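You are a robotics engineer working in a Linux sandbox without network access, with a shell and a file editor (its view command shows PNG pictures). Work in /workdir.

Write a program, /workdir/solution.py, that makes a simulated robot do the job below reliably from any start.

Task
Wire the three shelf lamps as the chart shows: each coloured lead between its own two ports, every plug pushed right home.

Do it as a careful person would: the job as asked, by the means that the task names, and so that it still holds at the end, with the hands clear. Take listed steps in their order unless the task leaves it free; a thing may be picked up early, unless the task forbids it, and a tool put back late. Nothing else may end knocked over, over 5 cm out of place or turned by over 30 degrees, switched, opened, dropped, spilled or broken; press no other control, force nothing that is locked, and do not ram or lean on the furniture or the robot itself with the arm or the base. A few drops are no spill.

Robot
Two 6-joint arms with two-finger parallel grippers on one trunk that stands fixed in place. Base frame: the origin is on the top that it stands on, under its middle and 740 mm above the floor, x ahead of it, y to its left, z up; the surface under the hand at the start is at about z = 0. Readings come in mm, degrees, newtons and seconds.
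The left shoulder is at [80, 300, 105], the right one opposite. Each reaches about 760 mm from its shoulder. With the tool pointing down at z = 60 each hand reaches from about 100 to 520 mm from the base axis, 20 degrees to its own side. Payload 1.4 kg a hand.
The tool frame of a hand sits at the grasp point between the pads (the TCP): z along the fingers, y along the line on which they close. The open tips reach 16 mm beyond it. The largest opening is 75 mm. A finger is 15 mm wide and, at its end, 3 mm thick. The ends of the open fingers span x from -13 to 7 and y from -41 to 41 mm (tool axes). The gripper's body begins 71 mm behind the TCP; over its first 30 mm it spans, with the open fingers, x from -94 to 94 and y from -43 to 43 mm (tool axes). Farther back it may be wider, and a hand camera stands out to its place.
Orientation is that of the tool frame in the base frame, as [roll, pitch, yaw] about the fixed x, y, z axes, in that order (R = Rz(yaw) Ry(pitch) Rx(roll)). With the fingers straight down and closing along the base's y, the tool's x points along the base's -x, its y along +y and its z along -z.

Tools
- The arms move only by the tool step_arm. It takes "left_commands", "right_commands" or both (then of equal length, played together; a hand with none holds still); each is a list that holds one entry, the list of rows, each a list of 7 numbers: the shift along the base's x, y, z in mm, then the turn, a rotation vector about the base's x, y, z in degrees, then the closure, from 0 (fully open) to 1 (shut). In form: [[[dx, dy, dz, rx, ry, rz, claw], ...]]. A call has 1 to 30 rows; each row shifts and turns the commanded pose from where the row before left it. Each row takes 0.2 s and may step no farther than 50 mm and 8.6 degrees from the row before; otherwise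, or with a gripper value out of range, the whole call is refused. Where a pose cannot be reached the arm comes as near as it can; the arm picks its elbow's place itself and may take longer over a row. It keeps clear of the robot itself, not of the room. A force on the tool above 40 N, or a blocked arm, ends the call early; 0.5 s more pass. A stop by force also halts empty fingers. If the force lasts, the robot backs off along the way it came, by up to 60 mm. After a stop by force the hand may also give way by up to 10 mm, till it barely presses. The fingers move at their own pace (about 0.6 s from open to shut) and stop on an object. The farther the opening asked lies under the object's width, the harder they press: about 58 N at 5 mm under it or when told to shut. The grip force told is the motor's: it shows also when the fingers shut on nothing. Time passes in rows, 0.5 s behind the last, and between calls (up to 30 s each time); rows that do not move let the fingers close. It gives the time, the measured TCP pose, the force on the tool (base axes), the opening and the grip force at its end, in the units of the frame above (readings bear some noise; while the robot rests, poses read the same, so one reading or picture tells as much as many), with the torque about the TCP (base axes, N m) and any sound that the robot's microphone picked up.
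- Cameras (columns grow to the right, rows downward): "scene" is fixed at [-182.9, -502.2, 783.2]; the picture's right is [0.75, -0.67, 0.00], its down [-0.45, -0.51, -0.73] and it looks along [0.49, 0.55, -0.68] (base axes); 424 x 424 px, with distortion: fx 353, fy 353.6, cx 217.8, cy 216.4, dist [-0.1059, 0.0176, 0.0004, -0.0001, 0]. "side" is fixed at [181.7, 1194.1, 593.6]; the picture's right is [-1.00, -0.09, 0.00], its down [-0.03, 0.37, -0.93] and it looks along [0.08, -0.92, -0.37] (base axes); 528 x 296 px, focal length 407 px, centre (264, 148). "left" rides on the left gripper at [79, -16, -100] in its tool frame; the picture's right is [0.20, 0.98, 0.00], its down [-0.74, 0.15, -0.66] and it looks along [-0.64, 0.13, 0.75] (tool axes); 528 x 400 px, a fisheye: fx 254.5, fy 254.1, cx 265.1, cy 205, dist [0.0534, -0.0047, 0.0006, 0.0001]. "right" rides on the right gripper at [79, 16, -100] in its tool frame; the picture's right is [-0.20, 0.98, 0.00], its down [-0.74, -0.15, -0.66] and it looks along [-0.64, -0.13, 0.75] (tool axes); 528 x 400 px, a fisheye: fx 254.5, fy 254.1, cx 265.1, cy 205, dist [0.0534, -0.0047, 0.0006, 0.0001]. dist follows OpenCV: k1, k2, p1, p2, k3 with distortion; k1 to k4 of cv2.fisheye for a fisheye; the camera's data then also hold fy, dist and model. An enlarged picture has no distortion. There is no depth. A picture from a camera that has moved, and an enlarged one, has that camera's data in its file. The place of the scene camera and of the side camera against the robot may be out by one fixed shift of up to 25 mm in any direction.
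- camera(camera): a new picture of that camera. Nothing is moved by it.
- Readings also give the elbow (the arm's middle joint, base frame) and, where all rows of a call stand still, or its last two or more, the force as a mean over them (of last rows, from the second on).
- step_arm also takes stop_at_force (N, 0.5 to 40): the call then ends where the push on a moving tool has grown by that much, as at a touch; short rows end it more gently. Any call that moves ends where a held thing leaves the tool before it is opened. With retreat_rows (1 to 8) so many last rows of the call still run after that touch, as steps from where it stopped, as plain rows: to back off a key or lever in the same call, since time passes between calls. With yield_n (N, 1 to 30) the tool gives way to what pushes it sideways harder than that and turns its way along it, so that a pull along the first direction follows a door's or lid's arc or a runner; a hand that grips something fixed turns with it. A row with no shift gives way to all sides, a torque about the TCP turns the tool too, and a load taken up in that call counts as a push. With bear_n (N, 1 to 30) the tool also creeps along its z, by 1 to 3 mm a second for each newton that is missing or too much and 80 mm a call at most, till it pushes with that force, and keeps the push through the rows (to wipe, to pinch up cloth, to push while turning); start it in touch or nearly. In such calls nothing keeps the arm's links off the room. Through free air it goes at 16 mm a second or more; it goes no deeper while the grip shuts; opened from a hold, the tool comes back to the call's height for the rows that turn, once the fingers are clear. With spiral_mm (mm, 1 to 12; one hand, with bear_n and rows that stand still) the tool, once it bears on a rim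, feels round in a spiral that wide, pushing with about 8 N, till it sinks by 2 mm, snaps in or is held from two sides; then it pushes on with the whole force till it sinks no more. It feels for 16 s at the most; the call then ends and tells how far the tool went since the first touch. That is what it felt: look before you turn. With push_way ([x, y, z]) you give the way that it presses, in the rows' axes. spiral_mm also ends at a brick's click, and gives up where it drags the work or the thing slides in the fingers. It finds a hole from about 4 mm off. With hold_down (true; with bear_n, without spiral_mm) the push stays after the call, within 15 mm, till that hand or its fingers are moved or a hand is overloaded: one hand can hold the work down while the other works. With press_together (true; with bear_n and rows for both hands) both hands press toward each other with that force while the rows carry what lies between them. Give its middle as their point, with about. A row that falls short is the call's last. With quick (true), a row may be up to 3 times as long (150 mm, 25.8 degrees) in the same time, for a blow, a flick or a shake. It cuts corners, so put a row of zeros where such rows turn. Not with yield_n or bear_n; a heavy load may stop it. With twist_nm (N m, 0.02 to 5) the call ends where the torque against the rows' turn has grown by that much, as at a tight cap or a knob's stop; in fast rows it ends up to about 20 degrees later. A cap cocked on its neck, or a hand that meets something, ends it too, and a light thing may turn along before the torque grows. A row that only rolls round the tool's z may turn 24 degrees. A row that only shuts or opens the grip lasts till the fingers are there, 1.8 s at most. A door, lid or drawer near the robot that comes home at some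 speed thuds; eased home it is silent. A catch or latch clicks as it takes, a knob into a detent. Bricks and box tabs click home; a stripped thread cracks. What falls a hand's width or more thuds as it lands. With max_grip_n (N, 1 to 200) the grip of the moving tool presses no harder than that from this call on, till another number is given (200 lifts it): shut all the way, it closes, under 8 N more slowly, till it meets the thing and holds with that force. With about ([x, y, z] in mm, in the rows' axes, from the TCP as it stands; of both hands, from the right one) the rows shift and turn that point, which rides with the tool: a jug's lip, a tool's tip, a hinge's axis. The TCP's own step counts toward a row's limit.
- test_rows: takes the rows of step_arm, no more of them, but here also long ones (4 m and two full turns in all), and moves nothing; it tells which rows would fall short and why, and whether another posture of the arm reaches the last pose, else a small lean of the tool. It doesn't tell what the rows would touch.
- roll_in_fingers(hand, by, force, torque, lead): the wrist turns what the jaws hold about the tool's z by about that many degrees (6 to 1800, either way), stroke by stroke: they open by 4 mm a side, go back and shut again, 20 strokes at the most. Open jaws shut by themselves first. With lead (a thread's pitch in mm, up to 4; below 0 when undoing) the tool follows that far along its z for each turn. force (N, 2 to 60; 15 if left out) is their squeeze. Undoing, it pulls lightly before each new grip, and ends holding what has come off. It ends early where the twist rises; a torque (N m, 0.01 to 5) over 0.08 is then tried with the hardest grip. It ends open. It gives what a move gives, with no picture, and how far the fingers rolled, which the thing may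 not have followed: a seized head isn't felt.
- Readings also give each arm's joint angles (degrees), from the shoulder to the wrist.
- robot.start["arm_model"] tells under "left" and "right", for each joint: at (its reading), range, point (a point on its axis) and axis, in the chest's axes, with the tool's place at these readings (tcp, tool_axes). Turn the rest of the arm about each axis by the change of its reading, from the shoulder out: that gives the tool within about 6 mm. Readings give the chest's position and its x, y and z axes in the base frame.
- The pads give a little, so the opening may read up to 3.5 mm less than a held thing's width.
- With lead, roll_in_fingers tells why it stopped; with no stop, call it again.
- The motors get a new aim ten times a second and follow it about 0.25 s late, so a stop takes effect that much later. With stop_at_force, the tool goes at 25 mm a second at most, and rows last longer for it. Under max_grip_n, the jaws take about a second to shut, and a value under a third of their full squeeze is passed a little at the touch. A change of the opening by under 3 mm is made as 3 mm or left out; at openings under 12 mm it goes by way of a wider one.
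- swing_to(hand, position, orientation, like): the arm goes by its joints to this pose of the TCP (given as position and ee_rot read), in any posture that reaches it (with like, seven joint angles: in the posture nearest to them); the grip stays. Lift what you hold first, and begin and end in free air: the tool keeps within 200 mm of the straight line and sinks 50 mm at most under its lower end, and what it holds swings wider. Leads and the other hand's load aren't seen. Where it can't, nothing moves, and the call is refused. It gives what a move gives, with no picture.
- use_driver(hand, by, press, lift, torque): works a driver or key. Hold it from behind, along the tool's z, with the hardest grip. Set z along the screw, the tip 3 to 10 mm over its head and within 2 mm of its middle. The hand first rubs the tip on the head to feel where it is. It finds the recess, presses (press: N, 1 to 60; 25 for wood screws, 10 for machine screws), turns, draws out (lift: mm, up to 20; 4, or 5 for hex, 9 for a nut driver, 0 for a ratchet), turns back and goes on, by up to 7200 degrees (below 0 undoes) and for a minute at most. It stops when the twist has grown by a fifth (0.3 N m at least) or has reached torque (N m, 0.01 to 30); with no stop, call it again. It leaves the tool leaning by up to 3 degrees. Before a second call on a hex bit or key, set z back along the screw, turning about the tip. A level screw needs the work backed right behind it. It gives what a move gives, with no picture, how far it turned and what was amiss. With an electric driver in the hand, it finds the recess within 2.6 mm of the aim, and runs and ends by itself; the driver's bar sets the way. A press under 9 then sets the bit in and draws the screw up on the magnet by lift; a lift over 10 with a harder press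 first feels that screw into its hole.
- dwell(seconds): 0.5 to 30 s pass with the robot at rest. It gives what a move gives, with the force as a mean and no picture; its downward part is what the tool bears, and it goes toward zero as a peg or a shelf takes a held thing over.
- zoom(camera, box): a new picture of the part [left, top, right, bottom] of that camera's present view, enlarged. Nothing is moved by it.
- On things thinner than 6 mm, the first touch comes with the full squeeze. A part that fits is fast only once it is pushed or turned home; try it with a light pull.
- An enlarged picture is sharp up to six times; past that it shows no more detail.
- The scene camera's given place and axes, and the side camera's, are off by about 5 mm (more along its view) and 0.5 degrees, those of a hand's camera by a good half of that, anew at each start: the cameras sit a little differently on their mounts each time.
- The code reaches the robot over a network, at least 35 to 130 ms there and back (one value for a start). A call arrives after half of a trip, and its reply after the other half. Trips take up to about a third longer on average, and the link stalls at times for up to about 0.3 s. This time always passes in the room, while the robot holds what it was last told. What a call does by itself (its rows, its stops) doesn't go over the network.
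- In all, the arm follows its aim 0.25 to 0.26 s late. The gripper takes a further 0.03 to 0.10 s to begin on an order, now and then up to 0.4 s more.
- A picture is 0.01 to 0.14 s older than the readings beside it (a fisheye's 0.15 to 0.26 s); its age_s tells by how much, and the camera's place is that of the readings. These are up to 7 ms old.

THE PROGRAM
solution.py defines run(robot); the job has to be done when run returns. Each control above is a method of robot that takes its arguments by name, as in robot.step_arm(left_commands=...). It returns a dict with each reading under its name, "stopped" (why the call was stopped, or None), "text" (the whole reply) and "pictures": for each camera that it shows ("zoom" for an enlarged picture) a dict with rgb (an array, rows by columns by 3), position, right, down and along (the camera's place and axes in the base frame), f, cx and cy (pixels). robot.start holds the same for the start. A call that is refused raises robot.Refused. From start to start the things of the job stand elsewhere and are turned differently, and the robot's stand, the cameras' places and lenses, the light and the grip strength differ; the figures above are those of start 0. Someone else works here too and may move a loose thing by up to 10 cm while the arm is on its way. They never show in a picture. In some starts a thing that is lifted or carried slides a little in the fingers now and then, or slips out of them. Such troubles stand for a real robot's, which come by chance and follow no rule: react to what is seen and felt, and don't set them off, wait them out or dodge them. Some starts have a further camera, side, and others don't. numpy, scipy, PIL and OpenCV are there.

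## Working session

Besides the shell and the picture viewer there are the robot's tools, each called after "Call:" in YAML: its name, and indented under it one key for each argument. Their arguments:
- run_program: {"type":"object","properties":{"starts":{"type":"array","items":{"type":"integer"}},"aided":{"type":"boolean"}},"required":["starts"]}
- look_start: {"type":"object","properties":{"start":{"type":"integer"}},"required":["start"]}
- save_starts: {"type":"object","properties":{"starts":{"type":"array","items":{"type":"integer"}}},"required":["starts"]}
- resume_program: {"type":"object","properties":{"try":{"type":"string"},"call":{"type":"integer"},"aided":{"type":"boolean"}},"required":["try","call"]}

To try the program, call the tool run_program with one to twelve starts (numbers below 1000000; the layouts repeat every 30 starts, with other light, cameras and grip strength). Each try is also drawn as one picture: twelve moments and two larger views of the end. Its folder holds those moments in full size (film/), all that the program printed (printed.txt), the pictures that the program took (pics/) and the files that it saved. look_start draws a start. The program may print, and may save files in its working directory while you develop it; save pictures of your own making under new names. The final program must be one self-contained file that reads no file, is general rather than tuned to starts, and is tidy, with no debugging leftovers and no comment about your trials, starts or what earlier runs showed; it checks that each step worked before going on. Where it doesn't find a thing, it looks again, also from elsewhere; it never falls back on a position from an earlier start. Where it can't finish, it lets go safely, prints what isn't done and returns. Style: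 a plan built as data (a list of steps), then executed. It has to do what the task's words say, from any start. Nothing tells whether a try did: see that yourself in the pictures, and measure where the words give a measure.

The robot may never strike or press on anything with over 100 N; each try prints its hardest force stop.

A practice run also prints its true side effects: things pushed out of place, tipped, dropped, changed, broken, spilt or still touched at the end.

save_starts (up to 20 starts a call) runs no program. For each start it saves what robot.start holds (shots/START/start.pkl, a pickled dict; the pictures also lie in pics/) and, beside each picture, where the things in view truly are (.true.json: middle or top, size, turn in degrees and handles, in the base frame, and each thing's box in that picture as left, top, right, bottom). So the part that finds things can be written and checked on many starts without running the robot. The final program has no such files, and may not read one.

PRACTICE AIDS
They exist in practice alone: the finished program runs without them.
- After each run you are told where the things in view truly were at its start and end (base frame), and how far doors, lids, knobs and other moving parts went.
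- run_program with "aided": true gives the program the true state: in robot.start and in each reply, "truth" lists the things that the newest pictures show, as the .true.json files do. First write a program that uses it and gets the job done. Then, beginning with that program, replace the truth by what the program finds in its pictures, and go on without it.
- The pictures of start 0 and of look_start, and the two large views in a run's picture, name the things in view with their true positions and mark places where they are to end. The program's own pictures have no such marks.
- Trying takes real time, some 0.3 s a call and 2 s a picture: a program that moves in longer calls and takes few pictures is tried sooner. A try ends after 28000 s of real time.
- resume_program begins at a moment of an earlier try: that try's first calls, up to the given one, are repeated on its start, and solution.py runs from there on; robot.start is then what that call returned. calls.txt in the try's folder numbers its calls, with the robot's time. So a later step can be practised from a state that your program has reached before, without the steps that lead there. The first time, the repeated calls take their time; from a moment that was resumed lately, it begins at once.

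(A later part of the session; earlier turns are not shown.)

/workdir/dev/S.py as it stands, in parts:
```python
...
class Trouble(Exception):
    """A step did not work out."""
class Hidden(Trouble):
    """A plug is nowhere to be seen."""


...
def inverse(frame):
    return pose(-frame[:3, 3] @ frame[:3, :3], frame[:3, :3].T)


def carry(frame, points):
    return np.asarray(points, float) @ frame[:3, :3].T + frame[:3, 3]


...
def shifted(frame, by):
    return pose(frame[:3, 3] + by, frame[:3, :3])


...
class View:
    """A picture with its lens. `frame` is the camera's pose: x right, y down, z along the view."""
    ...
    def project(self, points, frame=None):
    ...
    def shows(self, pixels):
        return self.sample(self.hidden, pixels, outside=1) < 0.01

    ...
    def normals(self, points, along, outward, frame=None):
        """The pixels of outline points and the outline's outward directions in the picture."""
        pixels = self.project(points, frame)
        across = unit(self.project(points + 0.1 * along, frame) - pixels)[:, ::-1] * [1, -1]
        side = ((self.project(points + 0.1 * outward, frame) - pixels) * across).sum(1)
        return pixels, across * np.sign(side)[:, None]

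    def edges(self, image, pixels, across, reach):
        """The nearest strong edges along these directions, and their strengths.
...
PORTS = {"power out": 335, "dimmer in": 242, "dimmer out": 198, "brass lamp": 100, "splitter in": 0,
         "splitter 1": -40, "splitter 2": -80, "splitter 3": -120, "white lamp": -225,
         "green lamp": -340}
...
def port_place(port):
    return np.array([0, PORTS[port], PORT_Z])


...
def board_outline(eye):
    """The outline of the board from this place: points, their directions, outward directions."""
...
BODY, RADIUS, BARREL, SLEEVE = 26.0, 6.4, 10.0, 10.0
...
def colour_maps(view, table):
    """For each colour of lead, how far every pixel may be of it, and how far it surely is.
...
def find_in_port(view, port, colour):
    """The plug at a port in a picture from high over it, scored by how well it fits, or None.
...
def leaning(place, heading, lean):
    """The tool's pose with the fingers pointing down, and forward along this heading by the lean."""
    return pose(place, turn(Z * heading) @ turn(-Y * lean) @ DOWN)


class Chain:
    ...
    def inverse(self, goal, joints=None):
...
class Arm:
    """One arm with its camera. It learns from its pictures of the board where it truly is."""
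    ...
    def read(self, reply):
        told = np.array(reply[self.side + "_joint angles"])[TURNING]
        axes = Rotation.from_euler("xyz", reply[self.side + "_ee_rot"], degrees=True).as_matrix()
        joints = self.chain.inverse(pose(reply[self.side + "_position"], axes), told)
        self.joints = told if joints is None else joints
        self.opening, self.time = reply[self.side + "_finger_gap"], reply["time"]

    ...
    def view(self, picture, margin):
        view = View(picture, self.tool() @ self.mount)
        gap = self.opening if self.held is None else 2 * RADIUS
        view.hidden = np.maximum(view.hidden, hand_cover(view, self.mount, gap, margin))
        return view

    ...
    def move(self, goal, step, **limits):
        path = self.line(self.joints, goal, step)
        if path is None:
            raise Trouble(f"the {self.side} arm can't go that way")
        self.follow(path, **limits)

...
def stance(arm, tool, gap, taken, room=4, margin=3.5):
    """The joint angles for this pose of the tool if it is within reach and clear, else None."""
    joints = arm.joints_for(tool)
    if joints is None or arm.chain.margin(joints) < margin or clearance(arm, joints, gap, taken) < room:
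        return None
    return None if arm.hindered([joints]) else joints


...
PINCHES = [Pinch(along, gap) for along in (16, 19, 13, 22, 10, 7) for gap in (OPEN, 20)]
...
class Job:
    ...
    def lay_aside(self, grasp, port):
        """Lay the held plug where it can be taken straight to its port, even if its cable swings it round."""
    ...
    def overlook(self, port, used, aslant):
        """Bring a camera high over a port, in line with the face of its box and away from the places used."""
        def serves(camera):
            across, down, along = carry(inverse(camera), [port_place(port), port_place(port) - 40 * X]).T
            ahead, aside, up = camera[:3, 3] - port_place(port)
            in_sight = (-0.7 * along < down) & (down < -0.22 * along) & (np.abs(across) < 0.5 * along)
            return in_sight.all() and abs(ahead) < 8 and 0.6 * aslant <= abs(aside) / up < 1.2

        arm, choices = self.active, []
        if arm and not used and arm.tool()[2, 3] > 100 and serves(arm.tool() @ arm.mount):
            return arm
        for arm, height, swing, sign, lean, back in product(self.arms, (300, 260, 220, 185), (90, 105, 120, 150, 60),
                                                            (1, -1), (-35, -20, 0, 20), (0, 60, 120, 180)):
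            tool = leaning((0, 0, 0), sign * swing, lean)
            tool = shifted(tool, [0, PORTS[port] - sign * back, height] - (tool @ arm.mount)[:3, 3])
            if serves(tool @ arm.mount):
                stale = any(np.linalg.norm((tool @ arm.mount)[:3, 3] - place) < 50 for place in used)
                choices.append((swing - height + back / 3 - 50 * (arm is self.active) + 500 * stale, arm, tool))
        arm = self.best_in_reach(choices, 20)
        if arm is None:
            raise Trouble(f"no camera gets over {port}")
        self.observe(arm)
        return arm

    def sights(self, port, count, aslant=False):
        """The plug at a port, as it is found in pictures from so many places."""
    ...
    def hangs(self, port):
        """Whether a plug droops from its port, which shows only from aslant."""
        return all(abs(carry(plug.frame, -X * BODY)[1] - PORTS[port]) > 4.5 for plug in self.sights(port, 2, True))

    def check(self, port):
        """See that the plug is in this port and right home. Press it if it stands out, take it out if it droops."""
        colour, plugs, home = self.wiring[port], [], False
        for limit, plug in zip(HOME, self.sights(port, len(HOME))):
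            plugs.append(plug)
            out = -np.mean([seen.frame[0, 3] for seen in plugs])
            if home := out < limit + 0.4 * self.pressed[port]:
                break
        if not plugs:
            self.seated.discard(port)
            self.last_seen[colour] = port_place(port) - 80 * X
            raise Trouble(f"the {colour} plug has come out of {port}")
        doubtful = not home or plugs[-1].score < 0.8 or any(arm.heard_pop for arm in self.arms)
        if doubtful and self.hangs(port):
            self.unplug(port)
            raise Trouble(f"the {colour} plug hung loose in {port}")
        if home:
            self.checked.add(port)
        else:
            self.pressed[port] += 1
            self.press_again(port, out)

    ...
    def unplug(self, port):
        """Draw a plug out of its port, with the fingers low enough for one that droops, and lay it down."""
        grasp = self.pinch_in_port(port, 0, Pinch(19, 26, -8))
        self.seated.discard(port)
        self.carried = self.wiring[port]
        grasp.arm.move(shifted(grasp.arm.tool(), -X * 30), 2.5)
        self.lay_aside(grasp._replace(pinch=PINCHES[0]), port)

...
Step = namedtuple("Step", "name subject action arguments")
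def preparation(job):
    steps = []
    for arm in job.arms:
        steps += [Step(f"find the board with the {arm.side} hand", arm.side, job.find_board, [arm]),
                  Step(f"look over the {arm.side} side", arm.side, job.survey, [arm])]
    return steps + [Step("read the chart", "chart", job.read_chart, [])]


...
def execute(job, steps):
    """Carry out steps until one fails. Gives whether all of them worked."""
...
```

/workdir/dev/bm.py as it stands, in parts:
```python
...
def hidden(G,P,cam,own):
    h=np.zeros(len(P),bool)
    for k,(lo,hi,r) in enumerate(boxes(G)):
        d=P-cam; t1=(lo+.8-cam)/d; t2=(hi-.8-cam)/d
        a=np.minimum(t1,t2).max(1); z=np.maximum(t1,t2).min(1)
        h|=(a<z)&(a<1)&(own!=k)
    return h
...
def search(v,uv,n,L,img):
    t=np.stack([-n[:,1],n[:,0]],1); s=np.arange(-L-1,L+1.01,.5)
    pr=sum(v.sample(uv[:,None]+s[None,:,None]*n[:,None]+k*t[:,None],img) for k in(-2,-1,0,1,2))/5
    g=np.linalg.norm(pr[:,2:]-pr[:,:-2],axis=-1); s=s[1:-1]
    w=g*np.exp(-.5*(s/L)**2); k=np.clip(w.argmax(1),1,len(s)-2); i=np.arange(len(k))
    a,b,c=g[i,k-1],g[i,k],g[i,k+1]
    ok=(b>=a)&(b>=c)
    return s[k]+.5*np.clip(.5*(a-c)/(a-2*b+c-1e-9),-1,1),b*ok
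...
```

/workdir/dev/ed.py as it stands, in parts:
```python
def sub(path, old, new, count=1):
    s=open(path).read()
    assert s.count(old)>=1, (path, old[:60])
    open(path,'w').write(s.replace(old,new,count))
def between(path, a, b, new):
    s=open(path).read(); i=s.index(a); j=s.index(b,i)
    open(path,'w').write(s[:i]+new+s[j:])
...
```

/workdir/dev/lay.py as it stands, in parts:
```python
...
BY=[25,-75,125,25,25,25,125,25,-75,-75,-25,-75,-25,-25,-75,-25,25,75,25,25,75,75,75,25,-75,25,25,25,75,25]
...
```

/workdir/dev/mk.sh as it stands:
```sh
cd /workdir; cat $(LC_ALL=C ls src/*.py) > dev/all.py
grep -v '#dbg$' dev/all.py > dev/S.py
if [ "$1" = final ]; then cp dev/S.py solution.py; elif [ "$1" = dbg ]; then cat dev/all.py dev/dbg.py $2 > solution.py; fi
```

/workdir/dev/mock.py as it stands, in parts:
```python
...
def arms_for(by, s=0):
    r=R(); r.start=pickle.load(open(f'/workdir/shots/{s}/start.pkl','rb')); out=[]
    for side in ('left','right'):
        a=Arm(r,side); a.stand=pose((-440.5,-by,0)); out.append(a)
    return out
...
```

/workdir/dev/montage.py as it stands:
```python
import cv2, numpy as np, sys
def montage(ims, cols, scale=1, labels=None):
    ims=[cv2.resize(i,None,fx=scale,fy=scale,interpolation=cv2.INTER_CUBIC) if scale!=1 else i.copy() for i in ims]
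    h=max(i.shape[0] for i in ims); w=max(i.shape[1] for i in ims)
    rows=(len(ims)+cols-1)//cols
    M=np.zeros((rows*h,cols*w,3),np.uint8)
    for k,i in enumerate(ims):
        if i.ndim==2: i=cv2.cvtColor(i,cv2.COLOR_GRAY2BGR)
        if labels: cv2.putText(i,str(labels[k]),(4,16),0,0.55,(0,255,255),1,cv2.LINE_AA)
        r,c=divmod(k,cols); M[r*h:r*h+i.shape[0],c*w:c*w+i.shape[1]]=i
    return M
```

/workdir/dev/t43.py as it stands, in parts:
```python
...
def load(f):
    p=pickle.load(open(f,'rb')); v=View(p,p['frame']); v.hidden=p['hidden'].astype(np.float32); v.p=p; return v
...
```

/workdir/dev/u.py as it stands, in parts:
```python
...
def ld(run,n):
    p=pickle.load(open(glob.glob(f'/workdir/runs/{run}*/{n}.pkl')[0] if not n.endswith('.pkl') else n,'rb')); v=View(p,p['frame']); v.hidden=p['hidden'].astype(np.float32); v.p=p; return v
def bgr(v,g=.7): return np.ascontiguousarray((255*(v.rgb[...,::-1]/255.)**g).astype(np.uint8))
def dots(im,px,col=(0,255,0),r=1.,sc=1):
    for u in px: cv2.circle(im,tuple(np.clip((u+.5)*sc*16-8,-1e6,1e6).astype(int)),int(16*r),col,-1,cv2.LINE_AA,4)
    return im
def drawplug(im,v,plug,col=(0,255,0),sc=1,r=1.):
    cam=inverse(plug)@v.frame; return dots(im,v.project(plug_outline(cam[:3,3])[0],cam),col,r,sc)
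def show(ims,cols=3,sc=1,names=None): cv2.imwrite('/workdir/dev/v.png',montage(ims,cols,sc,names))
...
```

```bash
cd /workdir && cat dev/ms.py | head -30; python dev/ms.py 3 1 033_start7218/046s,048s,050s,052s,054s,058g; cat dev/t52.py; cat dev/u.py
```

```text
import sys,pickle,glob,cv2,numpy as np
sys.path.insert(0,'/workdir/dev')
from montage import montage
# usage: ms.py cols scale run_start/name ...
cols=int(sys.argv[1]); sc=float(sys.argv[2]); ims=[];names=[]
for a in sys.argv[3:]:
    d,n=a.split('/')
    for nn in n.split(','):
      for f in sorted(glob.glob(f'/workdir/runs/{d}/{nn}*.pkl')):
        p=pickle.load(open(f,'rb')); im=(255*(p['rgb'][...,::-1]/255.)**.7).astype(np.uint8)
        ims.append(im); names.append(f.split('start')[1][:-4])
cv2.imwrite('/workdir/dev/v.png',montage(ims,cols,sc,names))
from u import *
import re
from multiprocessing import Pool
from lay import BY
exec(open('all.py').read().split('def stand_out')[1].split('# ------')[0].join(['def stand_out2','']))
def one(f):
    p=pickle.load(open(f,'rb')); v=View(p,p['frame']); v.hidden=p['hidden'].astype(np.float32); v.maps=colour_maps(v,p['table']); port=p['port']
    by=BY[int(re.search(r'start(\d+)',f).group(1))%30]; t=p['truth']; t=t['things'] if isinstance(t,dict) else t
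    T=[o for o in t or [] if 'plug' in o['name'] and o['centre'][2]>20 and abs(o['centre'][1]-by-PORTS[port])<18]
    cam=v.frame[:3,3]-port_place(port)
    across,down,along=carry(inverse(v.frame),[port_place(port),port_place(port)-40*X]).T
    if (down>-0.18*along).any() or not T: return None
    out=stand_out2(v,port,p['colour']); fr,sc,sh=v.fit
    rear=carry(fr,-X*BODY)-port_place(port)
    return f,p['colour'],cam[1]/cam[2],out,rear[1],sh,T[0]['centre'][0],T[0]['centre'][1]-by-PORTS[port],T[0]['centre'][2],T[0]['yaw']
if __name__=='__main__':
    R=[r for r in Pool(2).map(one,sorted(glob.glob(f'/workdir/runs/{sys.argv[1]}/*s.pkl'))) if r]
    for lo,hi in ((0,.1),(.1,.3),(.3,.45),(.45,.7),(.7,2)):
        A=np.array([(r[3],r[4],r[5]) for r in R if lo<=abs(r[2])<hi and r[6]==427 and r[3] is not None])
        if len(A): print(lo,hi,len(A),'out',A[:,0].mean().round(2),A[:,0].std().round(2),A[:,0].max().round(2),'aside sd',A[:,1].std().round(2),'max',abs(A[:,1]).max().round(2),'share',A[:,2].mean().round(2))
    for r in R:
        if r[3] is None or abs(r[4])>2.3 or r[6]<427 or r[8]<33: print(r[0].split('runs/')[1],r[1],*np.round([x if x is not None else 99 for x in r[2:]],2))
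import sys,pickle,glob; sys.path.insert(0,'/workdir/dev')
import S
from S import *
from montage import montage
np.set_printoptions(precision=2,suppress=True,linewidth=200)
def ld(run,n):
    p=pickle.load(open(glob.glob(f'/workdir/runs/{run}*/{n}.pkl')[0] if not n.endswith('.pkl') else n,'rb')); v=View(p,p['frame']); v.hidden=p['hidden'].astype(np.float32); v.p=p; return v
def bgr(v,g=.7): return np.ascontiguousarray((255*(v.rgb[...,::-1]/255.)**g).astype(np.uint8))
def dots(im,px,col=(0,255,0),r=1.,sc=1):
    for u in px: cv2.circle(im,tuple(np.clip((u+.5)*sc*16-8,-1e6,1e6).astype(int)),int(16*r),col,-1,cv2.LINE_AA,4)
    return im
def drawplug(im,v,plug,col=(0,255,0),sc=1,r=1.):
    cam=inverse(plug)@v.frame; return dots(im,v.project(plug_outline(cam[:3,3])[0],cam),col,r,sc)
def show(ims,cols=3,sc=1,names=None): cv2.imwrite('/workdir/dev/v.png',montage(ims,cols,sc,names))
COL=dict(red=(0,0,255),orange=(0,128,255),yellow=(0,255,255),blue=(255,0,0),black=(255,255,255))
def mapim(v,m,k=0):
    o=np.zeros(v.rgb.shape,np.float32)
    for c,col in COL.items(): o+=m[c][...,k,None]*np.array(col)*(.5 if c=='black' else 1)
    o=np.clip(o,0,255).astype(np.uint8); o[v.hidden>0]=(0,80,0); return o
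```

View /workdir/dev/v.png

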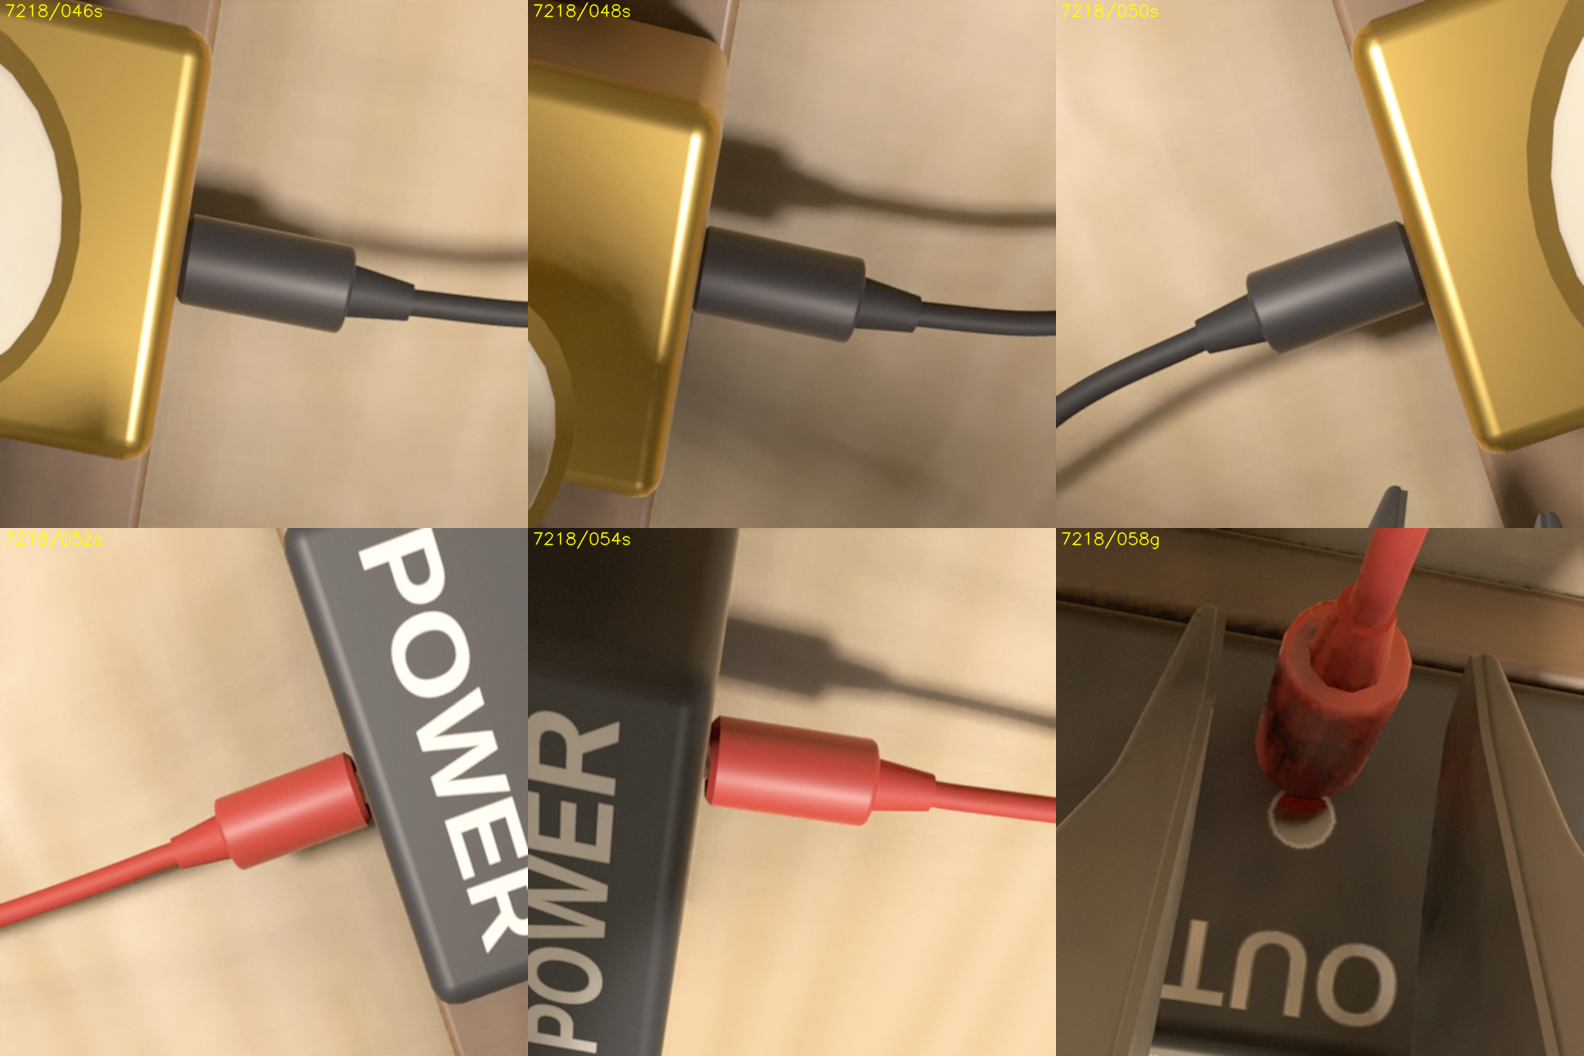

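```bash
cd /workdir/dev && cat > t60.py <<'EOF'
from u import *
ims=[]
for a in sys.argv[1:]:
    run,n=a.split('/')
    v=ld(run,n); p=v.p; v.maps=colour_maps(v,p['table'])
    f0=v.frame.copy()
    im=bgr(v); pts=board_outline(v.frame[:3,3])[0]; dots(im,v.project(pts),(0,0,255),1.5)
    plug=find_in_port(v,p['port'],p['colour'])
    dots(im,v.project(pts),(0,255,0),1.5); drawplug(im,v,plug.frame,(255,255,0),r=1.5)
    print(a,(v.frame-f0)[:3,3],plug.frame[:3,3]-port_place(p['port']),plug.score, f0[:3,3]-port_place(p['port']))
    ims.append(im)
show(ims)
EOF
python t60.py 033_start7218/046s 033_start7218/048s 033_start7218/050s
```

```text
033_start7218/046s [-1.38  0.    0.  ] [-2.69 -0.93  0.07] 0.9444444444444444 [ -1.66  -2.9  227.25]
033_start7218/048s [0.42 0.   0.  ] [ 0.9   0.01 -0.05] 1.0 [  0.93 -61.07 187.93]
033_start7218/050s [-1.67  0.    0.  ] [-3.41  0.98  0.11] 0.8888888888888888 [ -1.86   4.04 157.18]
```

View /workdir/dev/v.png

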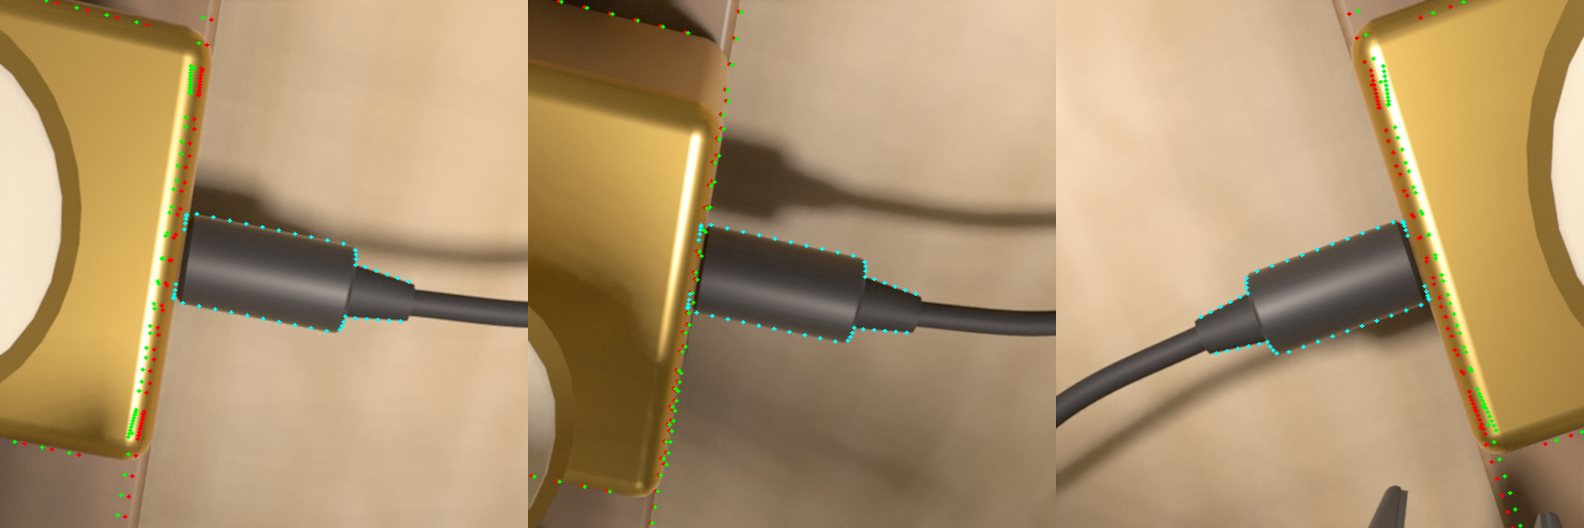

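```bash
cd /workdir/dev && cat > t61.py <<'EOF'
from u import *
import re
from multiprocessing import Pool
from lay import BY
def align(view, port, mode):
    image=view.root
    if mode>=1:
        k=int(view.scale(port_place(port))*(3 if mode==1 else 4.5))|1
        image=cv2.morphologyEx(view.root, cv2.MORPH_OPEN, np.ones((k,k),np.uint8))
    for reach in (3, 1.5, 1):
        points, along, outward = board_outline(view.frame[:3, 3])
        near = (np.abs(points - port_place(port))[:, :2] < (5, 35)).all(1)
        near &= (along[:, 1] > 0.5) & (outward[:, 0] < -0.5)
        if near.any():
            pixels, across = view.normals(points[near], along[near], outward[near])
            scale = view.scale(points[near])
            found, strength = view.edges(image, pixels, across, reach * scale.mean())
            misses = (((found - pixels) * across).sum(1) / scale)[view.shows(pixels) & (strength > 0.1)]
            view.frame = shifted(view.frame, X * (np.median(misses) if len(misses) > 3 else 0))
def one(f):
    p=pickle.load(open(f,'rb')); v=View(p,p['frame']); v.hidden=p['hidden'].astype(np.float32); v.maps=colour_maps(v,p['table']); port=p['port']
    by=BY[int(re.search(r'start(\d+)',f).group(1))%30]; t=p['truth']; t=t['things'] if isinstance(t,dict) else t
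    T=[o for o in t or [] if 'plug' in o['name'] and o['centre'][2]>20 and abs(o['centre'][1]-by-PORTS[port])<18]
    across,down,along=carry(inverse(v.frame),[port_place(port),port_place(port)-40*X]).T
    if (down>-0.18*along).any() or not T or T[0]['centre'][0]!=427 or T[0]['centre'][2]<32: return None
    h=v.hidden.copy(); plug=find_in_port(v,port,p['colour'])
    if plug is None: return None
    v.hidden=h
    rel=plug.frame[0,3]-v.frame[0,3]
    outs=[]
    for mode in (0,1,2):
        for d in (-1.5,0,1.5):
            v.frame=shifted(p['frame'],X*d); align(v,port,mode); outs.append(-(rel+v.frame[0,3]))
    return f,port,outs
if __name__=='__main__':
    F=sorted(sum((glob.glob(f'/workdir/runs/{r}_*/*s.pkl') for r in ('028','029','030','031','033')),[]))
    R=[r for r in Pool(2).map(one,F) if r]
    for port in PORTS:
        A=np.array([r[2] for r in R if r[1]==port])
        print(f'{port:12s}',len(A),'mean',A.mean(0).round(2)[[1,4,7]],'sd',A.std(0).round(2)[[1,4,7]],'bad',(abs(A+.15)>.8).sum(0))
EOF
time python t61.py
```

```text
power out    24 mean [-0.16 -0.16 -0.16] sd [0.39 0.4  0.4 ] bad [1 1 1 1 1 0 1 1 0]
dimmer in    32 mean [0.03 0.03 0.03] sd [0.25 0.25 0.25] bad [0 0 0 0 0 0 0 0 0]
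dimmer out   25 mean [0.01 0.   0.  ] sd [0.29 0.28 0.28] bad [0 0 0 0 0 0 0 0 0]
brass lamp   54 mean [0.28 0.12 0.17] sd [1.06 0.83 0.91] bad [36  7  2 31  6  3 30  8  3]
splitter in  43 mean [-0.47 -0.48 -0.49] sd [0.59 0.64 0.64] bad [1 2 5 1 2 2 2 3 3]
splitter 1   39 mean [-0.4  -0.33 -0.33] sd [0.33 0.53 0.55] bad [3 3 4 3 3 4 3 3 4]
splitter 2   43 mean [-0.05 -0.07 -0.08] sd [0.28 0.29 0.29] bad [0 0 0 0 0 0 0 0 0]
splitter 3   32 mean [-0.21 -0.2  -0.21] sd [0.32 0.31 0.31] bad [0 0 0 0 0 0 0 0 0]
white lamp   37 mean [0.14 0.14 0.14] sd [1. 1. 1.] bad [3 2 4 3 2 3 3 2 4]
green lamp   29 mean [-0.06  0.02  0.25] sd [0.2  0.51 0.78] bad [0 0 0 7 3 2 8 7 1]
real	1m37.445s
user	2m45.873s
sys	0m1.057s
```

```bash
cd /workdir/dev && python - <<'EOF'
s=open('t61.py').read()
a=s.index("    if mode>=1:"); b=s.index("    for reach")
s=s[:a]+"""    if mode==1: image=view.root.mean(2)*1.7
    if mode==2: image=np.ascontiguousarray(view.root[...,2])*1.7
"""+s[b:]
open('t61.py','w').write(s)
EOF
time python t61.py
```

```text
power out    24 mean [-0.16 -0.14 -0.22] sd [0.39 0.39 0.39] bad [1 1 1 1 1 0 1 1 0]
dimmer in    32 mean [ 0.03 -0.61 -0.65] sd [0.25 0.45 0.47] bad [ 0  0  0 25  6  7 27  7  7]
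dimmer out   25 mean [ 0.01 -0.52 -0.52] sd [0.29 0.34 0.34] bad [ 0  0  0 11  3  3 10  3  2]
brass lamp   54 mean [0.28 0.32 0.41] sd [1.06 1.27 1.36] bad [36  7  2 39  7  4 33  8  5]
splitter in  43 mean [-0.47 -0.56 -0.99] sd [0.59 0.61 0.63] bad [ 1  2  5  4  3  6 22 19 20]
splitter 1   39 mean [-0.4  -0.61 -1.25] sd [0.33 0.51 0.45] bad [ 3  3  4  9  9 11 32 27 27]
splitter 2   43 mean [-0.05 -0.45 -0.81] sd [0.28 0.36 0.43] bad [ 0  0  0 11  3  3 29 18 22]
splitter 3   32 mean [-0.21 -0.68 -0.82] sd [0.32 0.49 0.52] bad [ 0  0  0 11 11  9 17 17 15]
white lamp   37 mean [ 0.14 -0.65 -0.85] sd [1.   1.14 1.17] bad [ 3  2  4 20 15 16 25 19 21]
green lamp   29 mean [-0.06  0.29  0.22] sd [0.2  0.47 0.5 ] bad [0 0 0 9 9 9 9 9 9]
real	1m31.853s
user	2m44.141s
sys	0m0.927s
```

```bash
cd /workdir/dev && cat mock.py; cat lay.py | head -20; cat ed.py
```

```text
from u import *
class R: pass
def arms_for(by, s=0):
    r=R(); r.start=pickle.load(open(f'/workdir/shots/{s}/start.pkl','rb')); out=[]
    for side in ('left','right'):
        a=Arm(r,side); a.stand=pose((-440.5,-by,0)); out.append(a)
    return out
def arm_at(run,n):
    v=ld(run,n); a=arms_for(0)[v.p['side']=='right']; a.mount=v.p['mount']; a.joints=v.p['joints']; a.held=v.p['held']; a.opening=a.gap=v.p['gap']
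    tool=v.frame@inverse(a.mount); d=(tool@inverse(a.chain.forward(a.joints)))
    a.stand=pose((tool[:3,3]-a.chain.forward(a.joints)[:3,3])*[1,1,0]); a.local_joints=a.joints; a.local=twist_of(inverse(a.modelled(a.joints,a.errors))@tool)
    return a,v
def parts(arm,joints,gap,taken=()):
    tool, base = arm.tool(joints), arm.base()
    fingers = carry(tool, np.vstack([on_finger(FINGER_SKIN, gap, sign) for sign in (1, -1)])); hand = carry(tool, HAND_SKIN); points = np.vstack([fingers, hand])
    low, high = np.array(FIXTURES).transpose(1, 0, 2)[:, :, None]
    room = np.linalg.norm(np.maximum(0, np.maximum(low - points, points - high)), axis=2).min(1)
    other = -1 if arm.side == "left" else 1
    posts = carry(base, [(60, 300, 0), (60, -300, 0), (0, 0, 0), (180, 330 * other, 0), (300, 330 * other, 0)])
    return dict(room=(room.min().round(1),room.argmin()),hand=hand[:,2].min().round(),posts=(np.linalg.norm(points[:, :2] - posts[:, None, :2], axis=2).min(1) - 70).round(),margin=round(arm.chain.margin(joints),1),joints=joints.round())
from u import *
import json
BY=[25,-75,125,25,25,25,125,25,-75,-75,-25,-75,-25,-25,-75,-25,25,75,25,25,75,75,75,25,-75,25,25,25,75,25]
COL=dict(red=(0,0,220),blue=(220,80,0),black=(0,0,0),orange=(0,140,255),yellow=(0,210,210))
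W={"red": ("power out", "dimmer in"), "blue": ("dimmer out", "splitter in"),"black": ("brass lamp", "splitter 2"),"orange": ("splitter 3", "green lamp"),"yellow": ("splitter 1", "white lamp")}
def layout(s):
    L={}
    for t in json.load(open(f'/workdir/shots/{s}/pics/000_scene.true.json'))['things']:
        c=t['name'].split()[0]
        if 'plug' in t['name']: L.setdefault(c,{}).setdefault('plugs',[]).append(lying((t['centre'][0]-440.5,t['centre'][1]-BY[s]),t['yaw']+90)@pose((13,0,0)))
        elif 'lead' in t['name']: L.setdefault(c,{})['corners']=np.array(t['corners'])[:,:2]-[440.5,BY[s]]
    return L
if __name__=='__main__':
  ims=[]
  for s in range(30):
    k=.36; im=np.full((150,420,3),235,np.uint8); P=lambda p:(int(210-p[1]*k),int(12-p[0]*k))
    for c,ps in W.items():
        for p in ps: cv2.circle(im,P((10,PORTS[p])),4,COL[c],-1)
    for c,d in layout(s).items():
        if 'corners' in d: cv2.polylines(im,[np.array([P(q) for q in d['corners']])],True,COL[c],1,cv2.LINE_AA)
def sub(path, old, new, count=1):
    s=open(path).read()
    assert s.count(old)>=1, (path, old[:60])
    open(path,'w').write(s.replace(old,new,count))
def between(path, a, b, new):
    s=open(path).read(); i=s.index(a); j=s.index(b,i)
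    open(path,'w').write(s[:i]+new+s[j:])
A,B,C,D,E,F,H,I=['/workdir/src/'+n+'.py' for n in 'a_base b_board c_hand d_plug e_arm f_room h_job i_plan'.split()]
```

```bash
cd /workdir/dev && cat > t62.py <<'EOF'
from mock import *
Arm.hindered=lambda s,p: False
def options(arms,port,slant,grid):
    def serves(camera):
        across, down, along = carry(inverse(camera), [port_place(port), port_place(port) - 40 * X]).T
        ahead, aside, up = camera[:3, 3] - port_place(port)
        in_sight = (-0.7 * along < down) & (down < -0.22 * along) & (np.abs(across) < 0.5 * along)
        return in_sight.all() and abs(ahead) < 8 and slant <= abs(aside) / up < 1.2
    out=[];n=0
    for arm, height, swing, sign, lean, back in product(arms,*grid):
        tool = leaning((0, 0, 0), sign * swing, lean)
        tool = shifted(tool, [0, PORTS[port] - sign * back, height] - (tool @ arm.mount)[:3, 3])
        if serves(tool @ arm.mount):
            n+=1
            if stance(arm,tool,20,set(PORTS),10,6) is not None: out.append((arm.side[0],height,swing,sign,lean,back))
    return n,out
G0=((300, 260, 220, 185), (90, 105, 120, 150, 60),(1, -1), (-35, -20, 0, 20), (0, 60, 120, 180))
G1=((300, 260, 220, 185), (90, 105, 120, 150, 60),(1, -1), (-35, -20, 0, 20, 35), (0, 60, 90,120,150, 180))
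for by in (-75,25,125):
    arms=arms_for(by)
    for port in PORTS:
        r=[options(arms,port,s,g) for s,g in ((.6,G0),(.45,G0),(.45,G1))]
        print(by,port,[(n,len(o)) for n,o in r],r[2][1][:3])
EOF
time python t62.py
```

```text
-75 power out [(64, 1), (98, 1), (212, 7)] [('l', 220, 90, 1, 0, 90), ('l', 220, 105, 1, 0, 90), ('l', 220, 105, -1, 0, 90)]
-75 dimmer in [(64, 2), (98, 2), (212, 9)] [('l', 220, 90, 1, 0, 90), ('l', 220, 105, -1, 0, 90), ('l', 220, 120, -1, 0, 90)]
-75 dimmer out [(64, 2), (98, 2), (212, 10)] [('l', 220, 90, 1, 0, 90), ('l', 220, 120, -1, 0, 90), ('l', 185, 90, -1, 20, 90)]
-75 brass lamp [(64, 0), (98, 0), (212, 5)] [('l', 220, 150, -1, 0, 90), ('l', 185, 90, -1, 35, 180), ('l', 185, 105, -1, 20, 150)]
-75 splitter in [(64, 2), (98, 2), (212, 9)] [('l', 185, 90, -1, 35, 180), ('r', 185, 90, 1, 20, 90), ('r', 185, 90, 1, 20, 120)]
-75 splitter 1 [(64, 2), (98, 2), (212, 9)] [('r', 220, 120, 1, 0, 90), ('r', 185, 90, 1, 20, 90), ('r', 185, 90, 1, 20, 120)]
-75 splitter 2 [(64, 2), (98, 2), (212, 9)] [('r', 220, 90, -1, 0, 90), ('r', 220, 120, 1, 0, 90), ('r', 185, 90, 1, 20, 90)]
-75 splitter 3 [(64, 2), (98, 2), (212, 8)] [('r', 220, 90, -1, 0, 90), ('r', 220, 105, 1, 0, 90), ('r', 220, 120, 1, 0, 90)]
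-75 white lamp [(64, 0), (98, 0), (212, 2)] [('r', 220, 90, -1, 0, 90), ('r', 220, 105, -1, 0, 90)]
-75 green lamp [(64, 1), (98, 1), (212, 8)] [('r', 220, 90, -1, 0, 90), ('r', 220, 105, -1, 0, 90), ('r', 220, 120, -1, 0, 90)]
25 power out [(64, 2), (98, 2), (212, 10)] [('l', 220, 90, 1, 0, 90), ('l', 220, 90, -1, 0, 90), ('l', 220, 105, 1, 0, 90)]
25 dimmer in [(64, 1), (98, 1), (212, 7)] [('l', 220, 90, 1, 0, 90), ('l', 220, 105, 1, 0, 90), ('l', 220, 105, -1, 0, 90)]
25 dimmer out [(64, 1), (98, 1), (212, 7)] [('l', 220, 90, 1, 0, 90), ('l', 220, 105, -1, 0, 90), ('l', 220, 120, -1, 0, 90)]
25 brass lamp [(64, 0), (98, 0), (212, 4)] [('l', 220, 90, 1, 0, 90), ('l', 220, 120, -1, 0, 90), ('l', 185, 90, -1, 35, 180)]
25 splitter in [(64, 0), (98, 0), (212, 8)] [('l', 220, 150, -1, 0, 90), ('l', 185, 90, -1, 20, 150), ('l', 185, 90, -1, 35, 150)]
25 splitter 1 [(64, 0), (98, 0), (212, 9)] [('l', 185, 90, -1, 35, 150), ('l', 185, 90, -1, 35, 180), ('l', 185, 105, -1, 35, 180)]
25 splitter 2 [(64, 2), (98, 2), (212, 9)] [('l', 185, 90, -1, 35, 150), ('l', 185, 90, -1, 35, 180), ('r', 220, 150, 1, 0, 90)]
25 splitter 3 [(64, 2), (98, 2), (212, 8)] [('r', 185, 90, 1, 20, 90), ('r', 185, 90, 1, 20, 120), ('r', 185, 90, 1, 20, 150)]
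25 white lamp [(64, 0), (98, 0), (212, 2)] [('r', 220, 90, -1, 0, 90), ('r', 220, 120, 1, 0, 90)]
25 green lamp [(64, 0), (98, 0), (212, 3)] [('r', 220, 90, -1, 0, 90), ('r', 220, 105, -1, 0, 90), ('r', 185, 90, -1, 20, 150)]
125 power out [(64, 4), (98, 4), (212, 12)] [('l', 220, 90, 1, 20, 120), ('l', 220, 105, 1, 0, 90), ('l', 220, 120, 1, 0, 90)]
125 dimmer in [(64, 2), (98, 2), (212, 10)] [('l', 220, 90, 1, 0, 90), ('l', 220, 90, -1, 0, 90), ('l', 220, 105, 1, 0, 90)]
125 dimmer out [(64, 1), (98, 1), (212, 8)] [('l', 220, 90, 1, 0, 90), ('l', 220, 90, -1, 0, 90), ('l', 220, 105, 1, 0, 90)]
125 brass lamp [(64, 0), (98, 0), (212, 2)] [('l', 220, 90, 1, 0, 90), ('l', 220, 120, -1, 0, 90)]
125 splitter in [(64, 2), (98, 2), (212, 10)] [('l', 220, 90, 1, 0, 90), ('l', 220, 120, -1, 0, 90), ('l', 185, 90, -1, 20, 90)]
125 splitter 1 [(64, 2), (98, 2), (212, 8)] [('l', 185, 90, -1, 20, 90), ('l', 185, 90, -1, 20, 120), ('l', 185, 90, -1, 20, 150)]
125 splitter 2 [(64, 2), (98, 2), (212, 9)] [('l', 220, 150, -1, 0, 90), ('l', 185, 90, -1, 20, 120), ('l', 185, 90, -1, 20, 150)]
125 splitter 3 [(64, 0), (98, 0), (212, 7)] [('l', 220, 150, -1, 0, 90), ('l', 185, 90, -1, 20, 150), ('l', 185, 90, -1, 35, 150)]
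125 white lamp [(64, 0), (98, 0), (212, 2)] [('r', 185, 90, 1, 35, 180), ('r', 185, 105, 1, 20, 150)]
125 green lamp [(64, 0), (98, 0), (212, 2)] [('r', 220, 90, -1, 0, 90), ('r', 220, 120, 1, 0, 90)]
real	2m8.353s
user	2m4.060s
sys	0m0.455s
```

```bash
cd /workdir/dev && cat > e73.py <<'EOF'
from ed import *
sub(A,'"""A plug is nowhere to be seen."""','"""A plug can\'t be brought into sight."""')
sub(H,"0.6 * aslant <= abs(aside) / up < 1.2","0.45 * aslant <= abs(aside) / up < 1.2")
between(H,"        for arm, height, swing, sign, lean, back in product(self.arms, (300","            tool = leaning((0, 0, 0), sign * swing, lean)",
"""        leans, backs = ((0, 20, 35), (90, 120, 150, 180)) if aslant else ((-35, -20, 0, 20), (0, 60, 120, 180))
        for arm, height, swing, sign, lean, back in product(self.arms, (300, 260, 220, 185), (90, 105, 120, 150, 60),
                                                            (1, -1), leans, backs):
""")
sub(H,'raise Trouble(f"no camera gets over {port}")','raise Hidden(f"no camera gets over {port}")')
sub(H,"""        return all(abs(carry(plug.frame, -X * BODY)[1] - PORTS[port]) > 4.5 for plug in self.sights(port, 2, True))
""","""        try:
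            return all(abs(carry(plug.frame, -X * BODY)[1] - PORTS[port]) > 3.7 for plug in self.sights(port, 2, True))
        except Hidden:
            return False
""")
between(H,"        self.seated.discard(port)\n        self.carried = self.wiring[port]\n","        self.lay_aside(grasp._replace(pinch=PINCHES[0]), port)",
"""        arm, before = grasp.arm, grasp.arm.tool()
        arm.move(shifted(before, -X * 40), 2.5)
        if (before - arm.tool())[0, 3] < 22:
            arm.move(before, 5)
            self.failures[port] += 3
            raise Trouble(f"the plug is stuck in {port}")
        self.seated.discard(port)
        self.carried = self.wiring[port]
""")
EOF
python e73.py; cd ..; cat > dev/b2.py <<'EOF'
def body(job):
    job.seated = set(PORTS)
    for step in preparation(job)[:-1]:
        any(execute(job, [step]) for _ in range(3))
    job.arms[0].heard_pop = True
    for port in ("splitter 2", "dimmer out", "green lamp"):
        execute(job, [Step("unplug " + port, port, job.unplug, [port])])
EOF
python dev/mkres.py 7218 dev/b2.py && sh dev/mk.sh dbg dev/res.py; tail -2 runs/031_start7218/calls.txt
```

```text
486 866.9 s zoom
487 872.1 s step_arm
```

Call:
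resume_program:
  try: "031_start7218"
  call: 487
  aided: true

```text
start 7218: the program ran to its end; ended at 1356 s after 241 calls; force stops 0; side effects: none; picture: runs/034_start7218/film.png
truly, at the start (base frame, mm): red lead middle [194.0, 99.0, 3.0]; red barrel plug middle [319.0, 120.0, 7.0], turned -102.0 degrees; red barrel plug middle [291.0, 26.0, 7.0], turned -103.0 degrees; blue lead middle [199.0, 386.0, 3.0]; blue barrel plug middle [321.0, 390.0, 7.0], turned -109.0 degrees; blue barrel plug middle [291.0, 305.0, 7.0], turned -109.0 degrees; yellow lead middle [231.0, -231.0, 3.0]; yellow barrel plug middle [317.0, -142.0, 7.0], turned -69.0 degrees; yellow barrel plug middle [352.0, -226.0, 7.0], turned -66.0 degrees; black lead middle [186.0, -134.0, 4.0]; black barrel plug middle [302.0, -92.0, 7.0], turned -92.0 degrees; black barrel plug middle [298.0, -196.0, 6.0], turned -97.0 degrees; orange lead middle [279.0, 90.0, 3.0]; orange barrel plug middle [391.0, 140.0, 7.0], turned -87.0 degrees; orange barrel plug middle [395.0, 51.0, 7.0], turned -88.0 degrees; wiring chart middle [632.0, -71.0, 178.0], turned -90.0 degrees
truly, at the end (base frame, mm): red lead middle [316.0, 312.0, 31.0]; red barrel plug middle [427.0, 267.0, 34.0], turned -90.0 degrees; red barrel plug middle [427.0, 360.0, 34.0], turned 91.0 degrees; blue lead middle [321.0, 123.0, 17.0]; blue barrel plug middle [427.0, 223.0, 34.0], turned -90.0 degrees; blue barrel plug middle [427.0, 25.0, 34.0], turned -90.0 degrees; yellow lead middle [320.0, -115.0, 17.0]; yellow barrel plug middle [427.0, -15.0, 35.0], turned -89.0 degrees; yellow barrel plug middle [427.0, -200.0, 34.0], turned -90.0 degrees; black lead middle [320.0, 36.0, 15.0];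 black barrel plug middle [427.0, 125.0, 34.0], turned -90.0 degrees; black barrel plug middle [427.0, -55.0, 34.0], turned -90.0 degrees; orange lead middle [330.0, -190.0, 15.0]; orange barrel plug middle [427.0, -95.0, 34.0], turned -90.0 degrees; orange barrel plug middle [426.0, -315.0, 33.0], turned -89.0 degrees; wiring chart middle [632.0, -71.0, 178.0], turned -90.0 degrees
Could not unplug splitter 2: the plug is stuck in splitter 2.
[]
```

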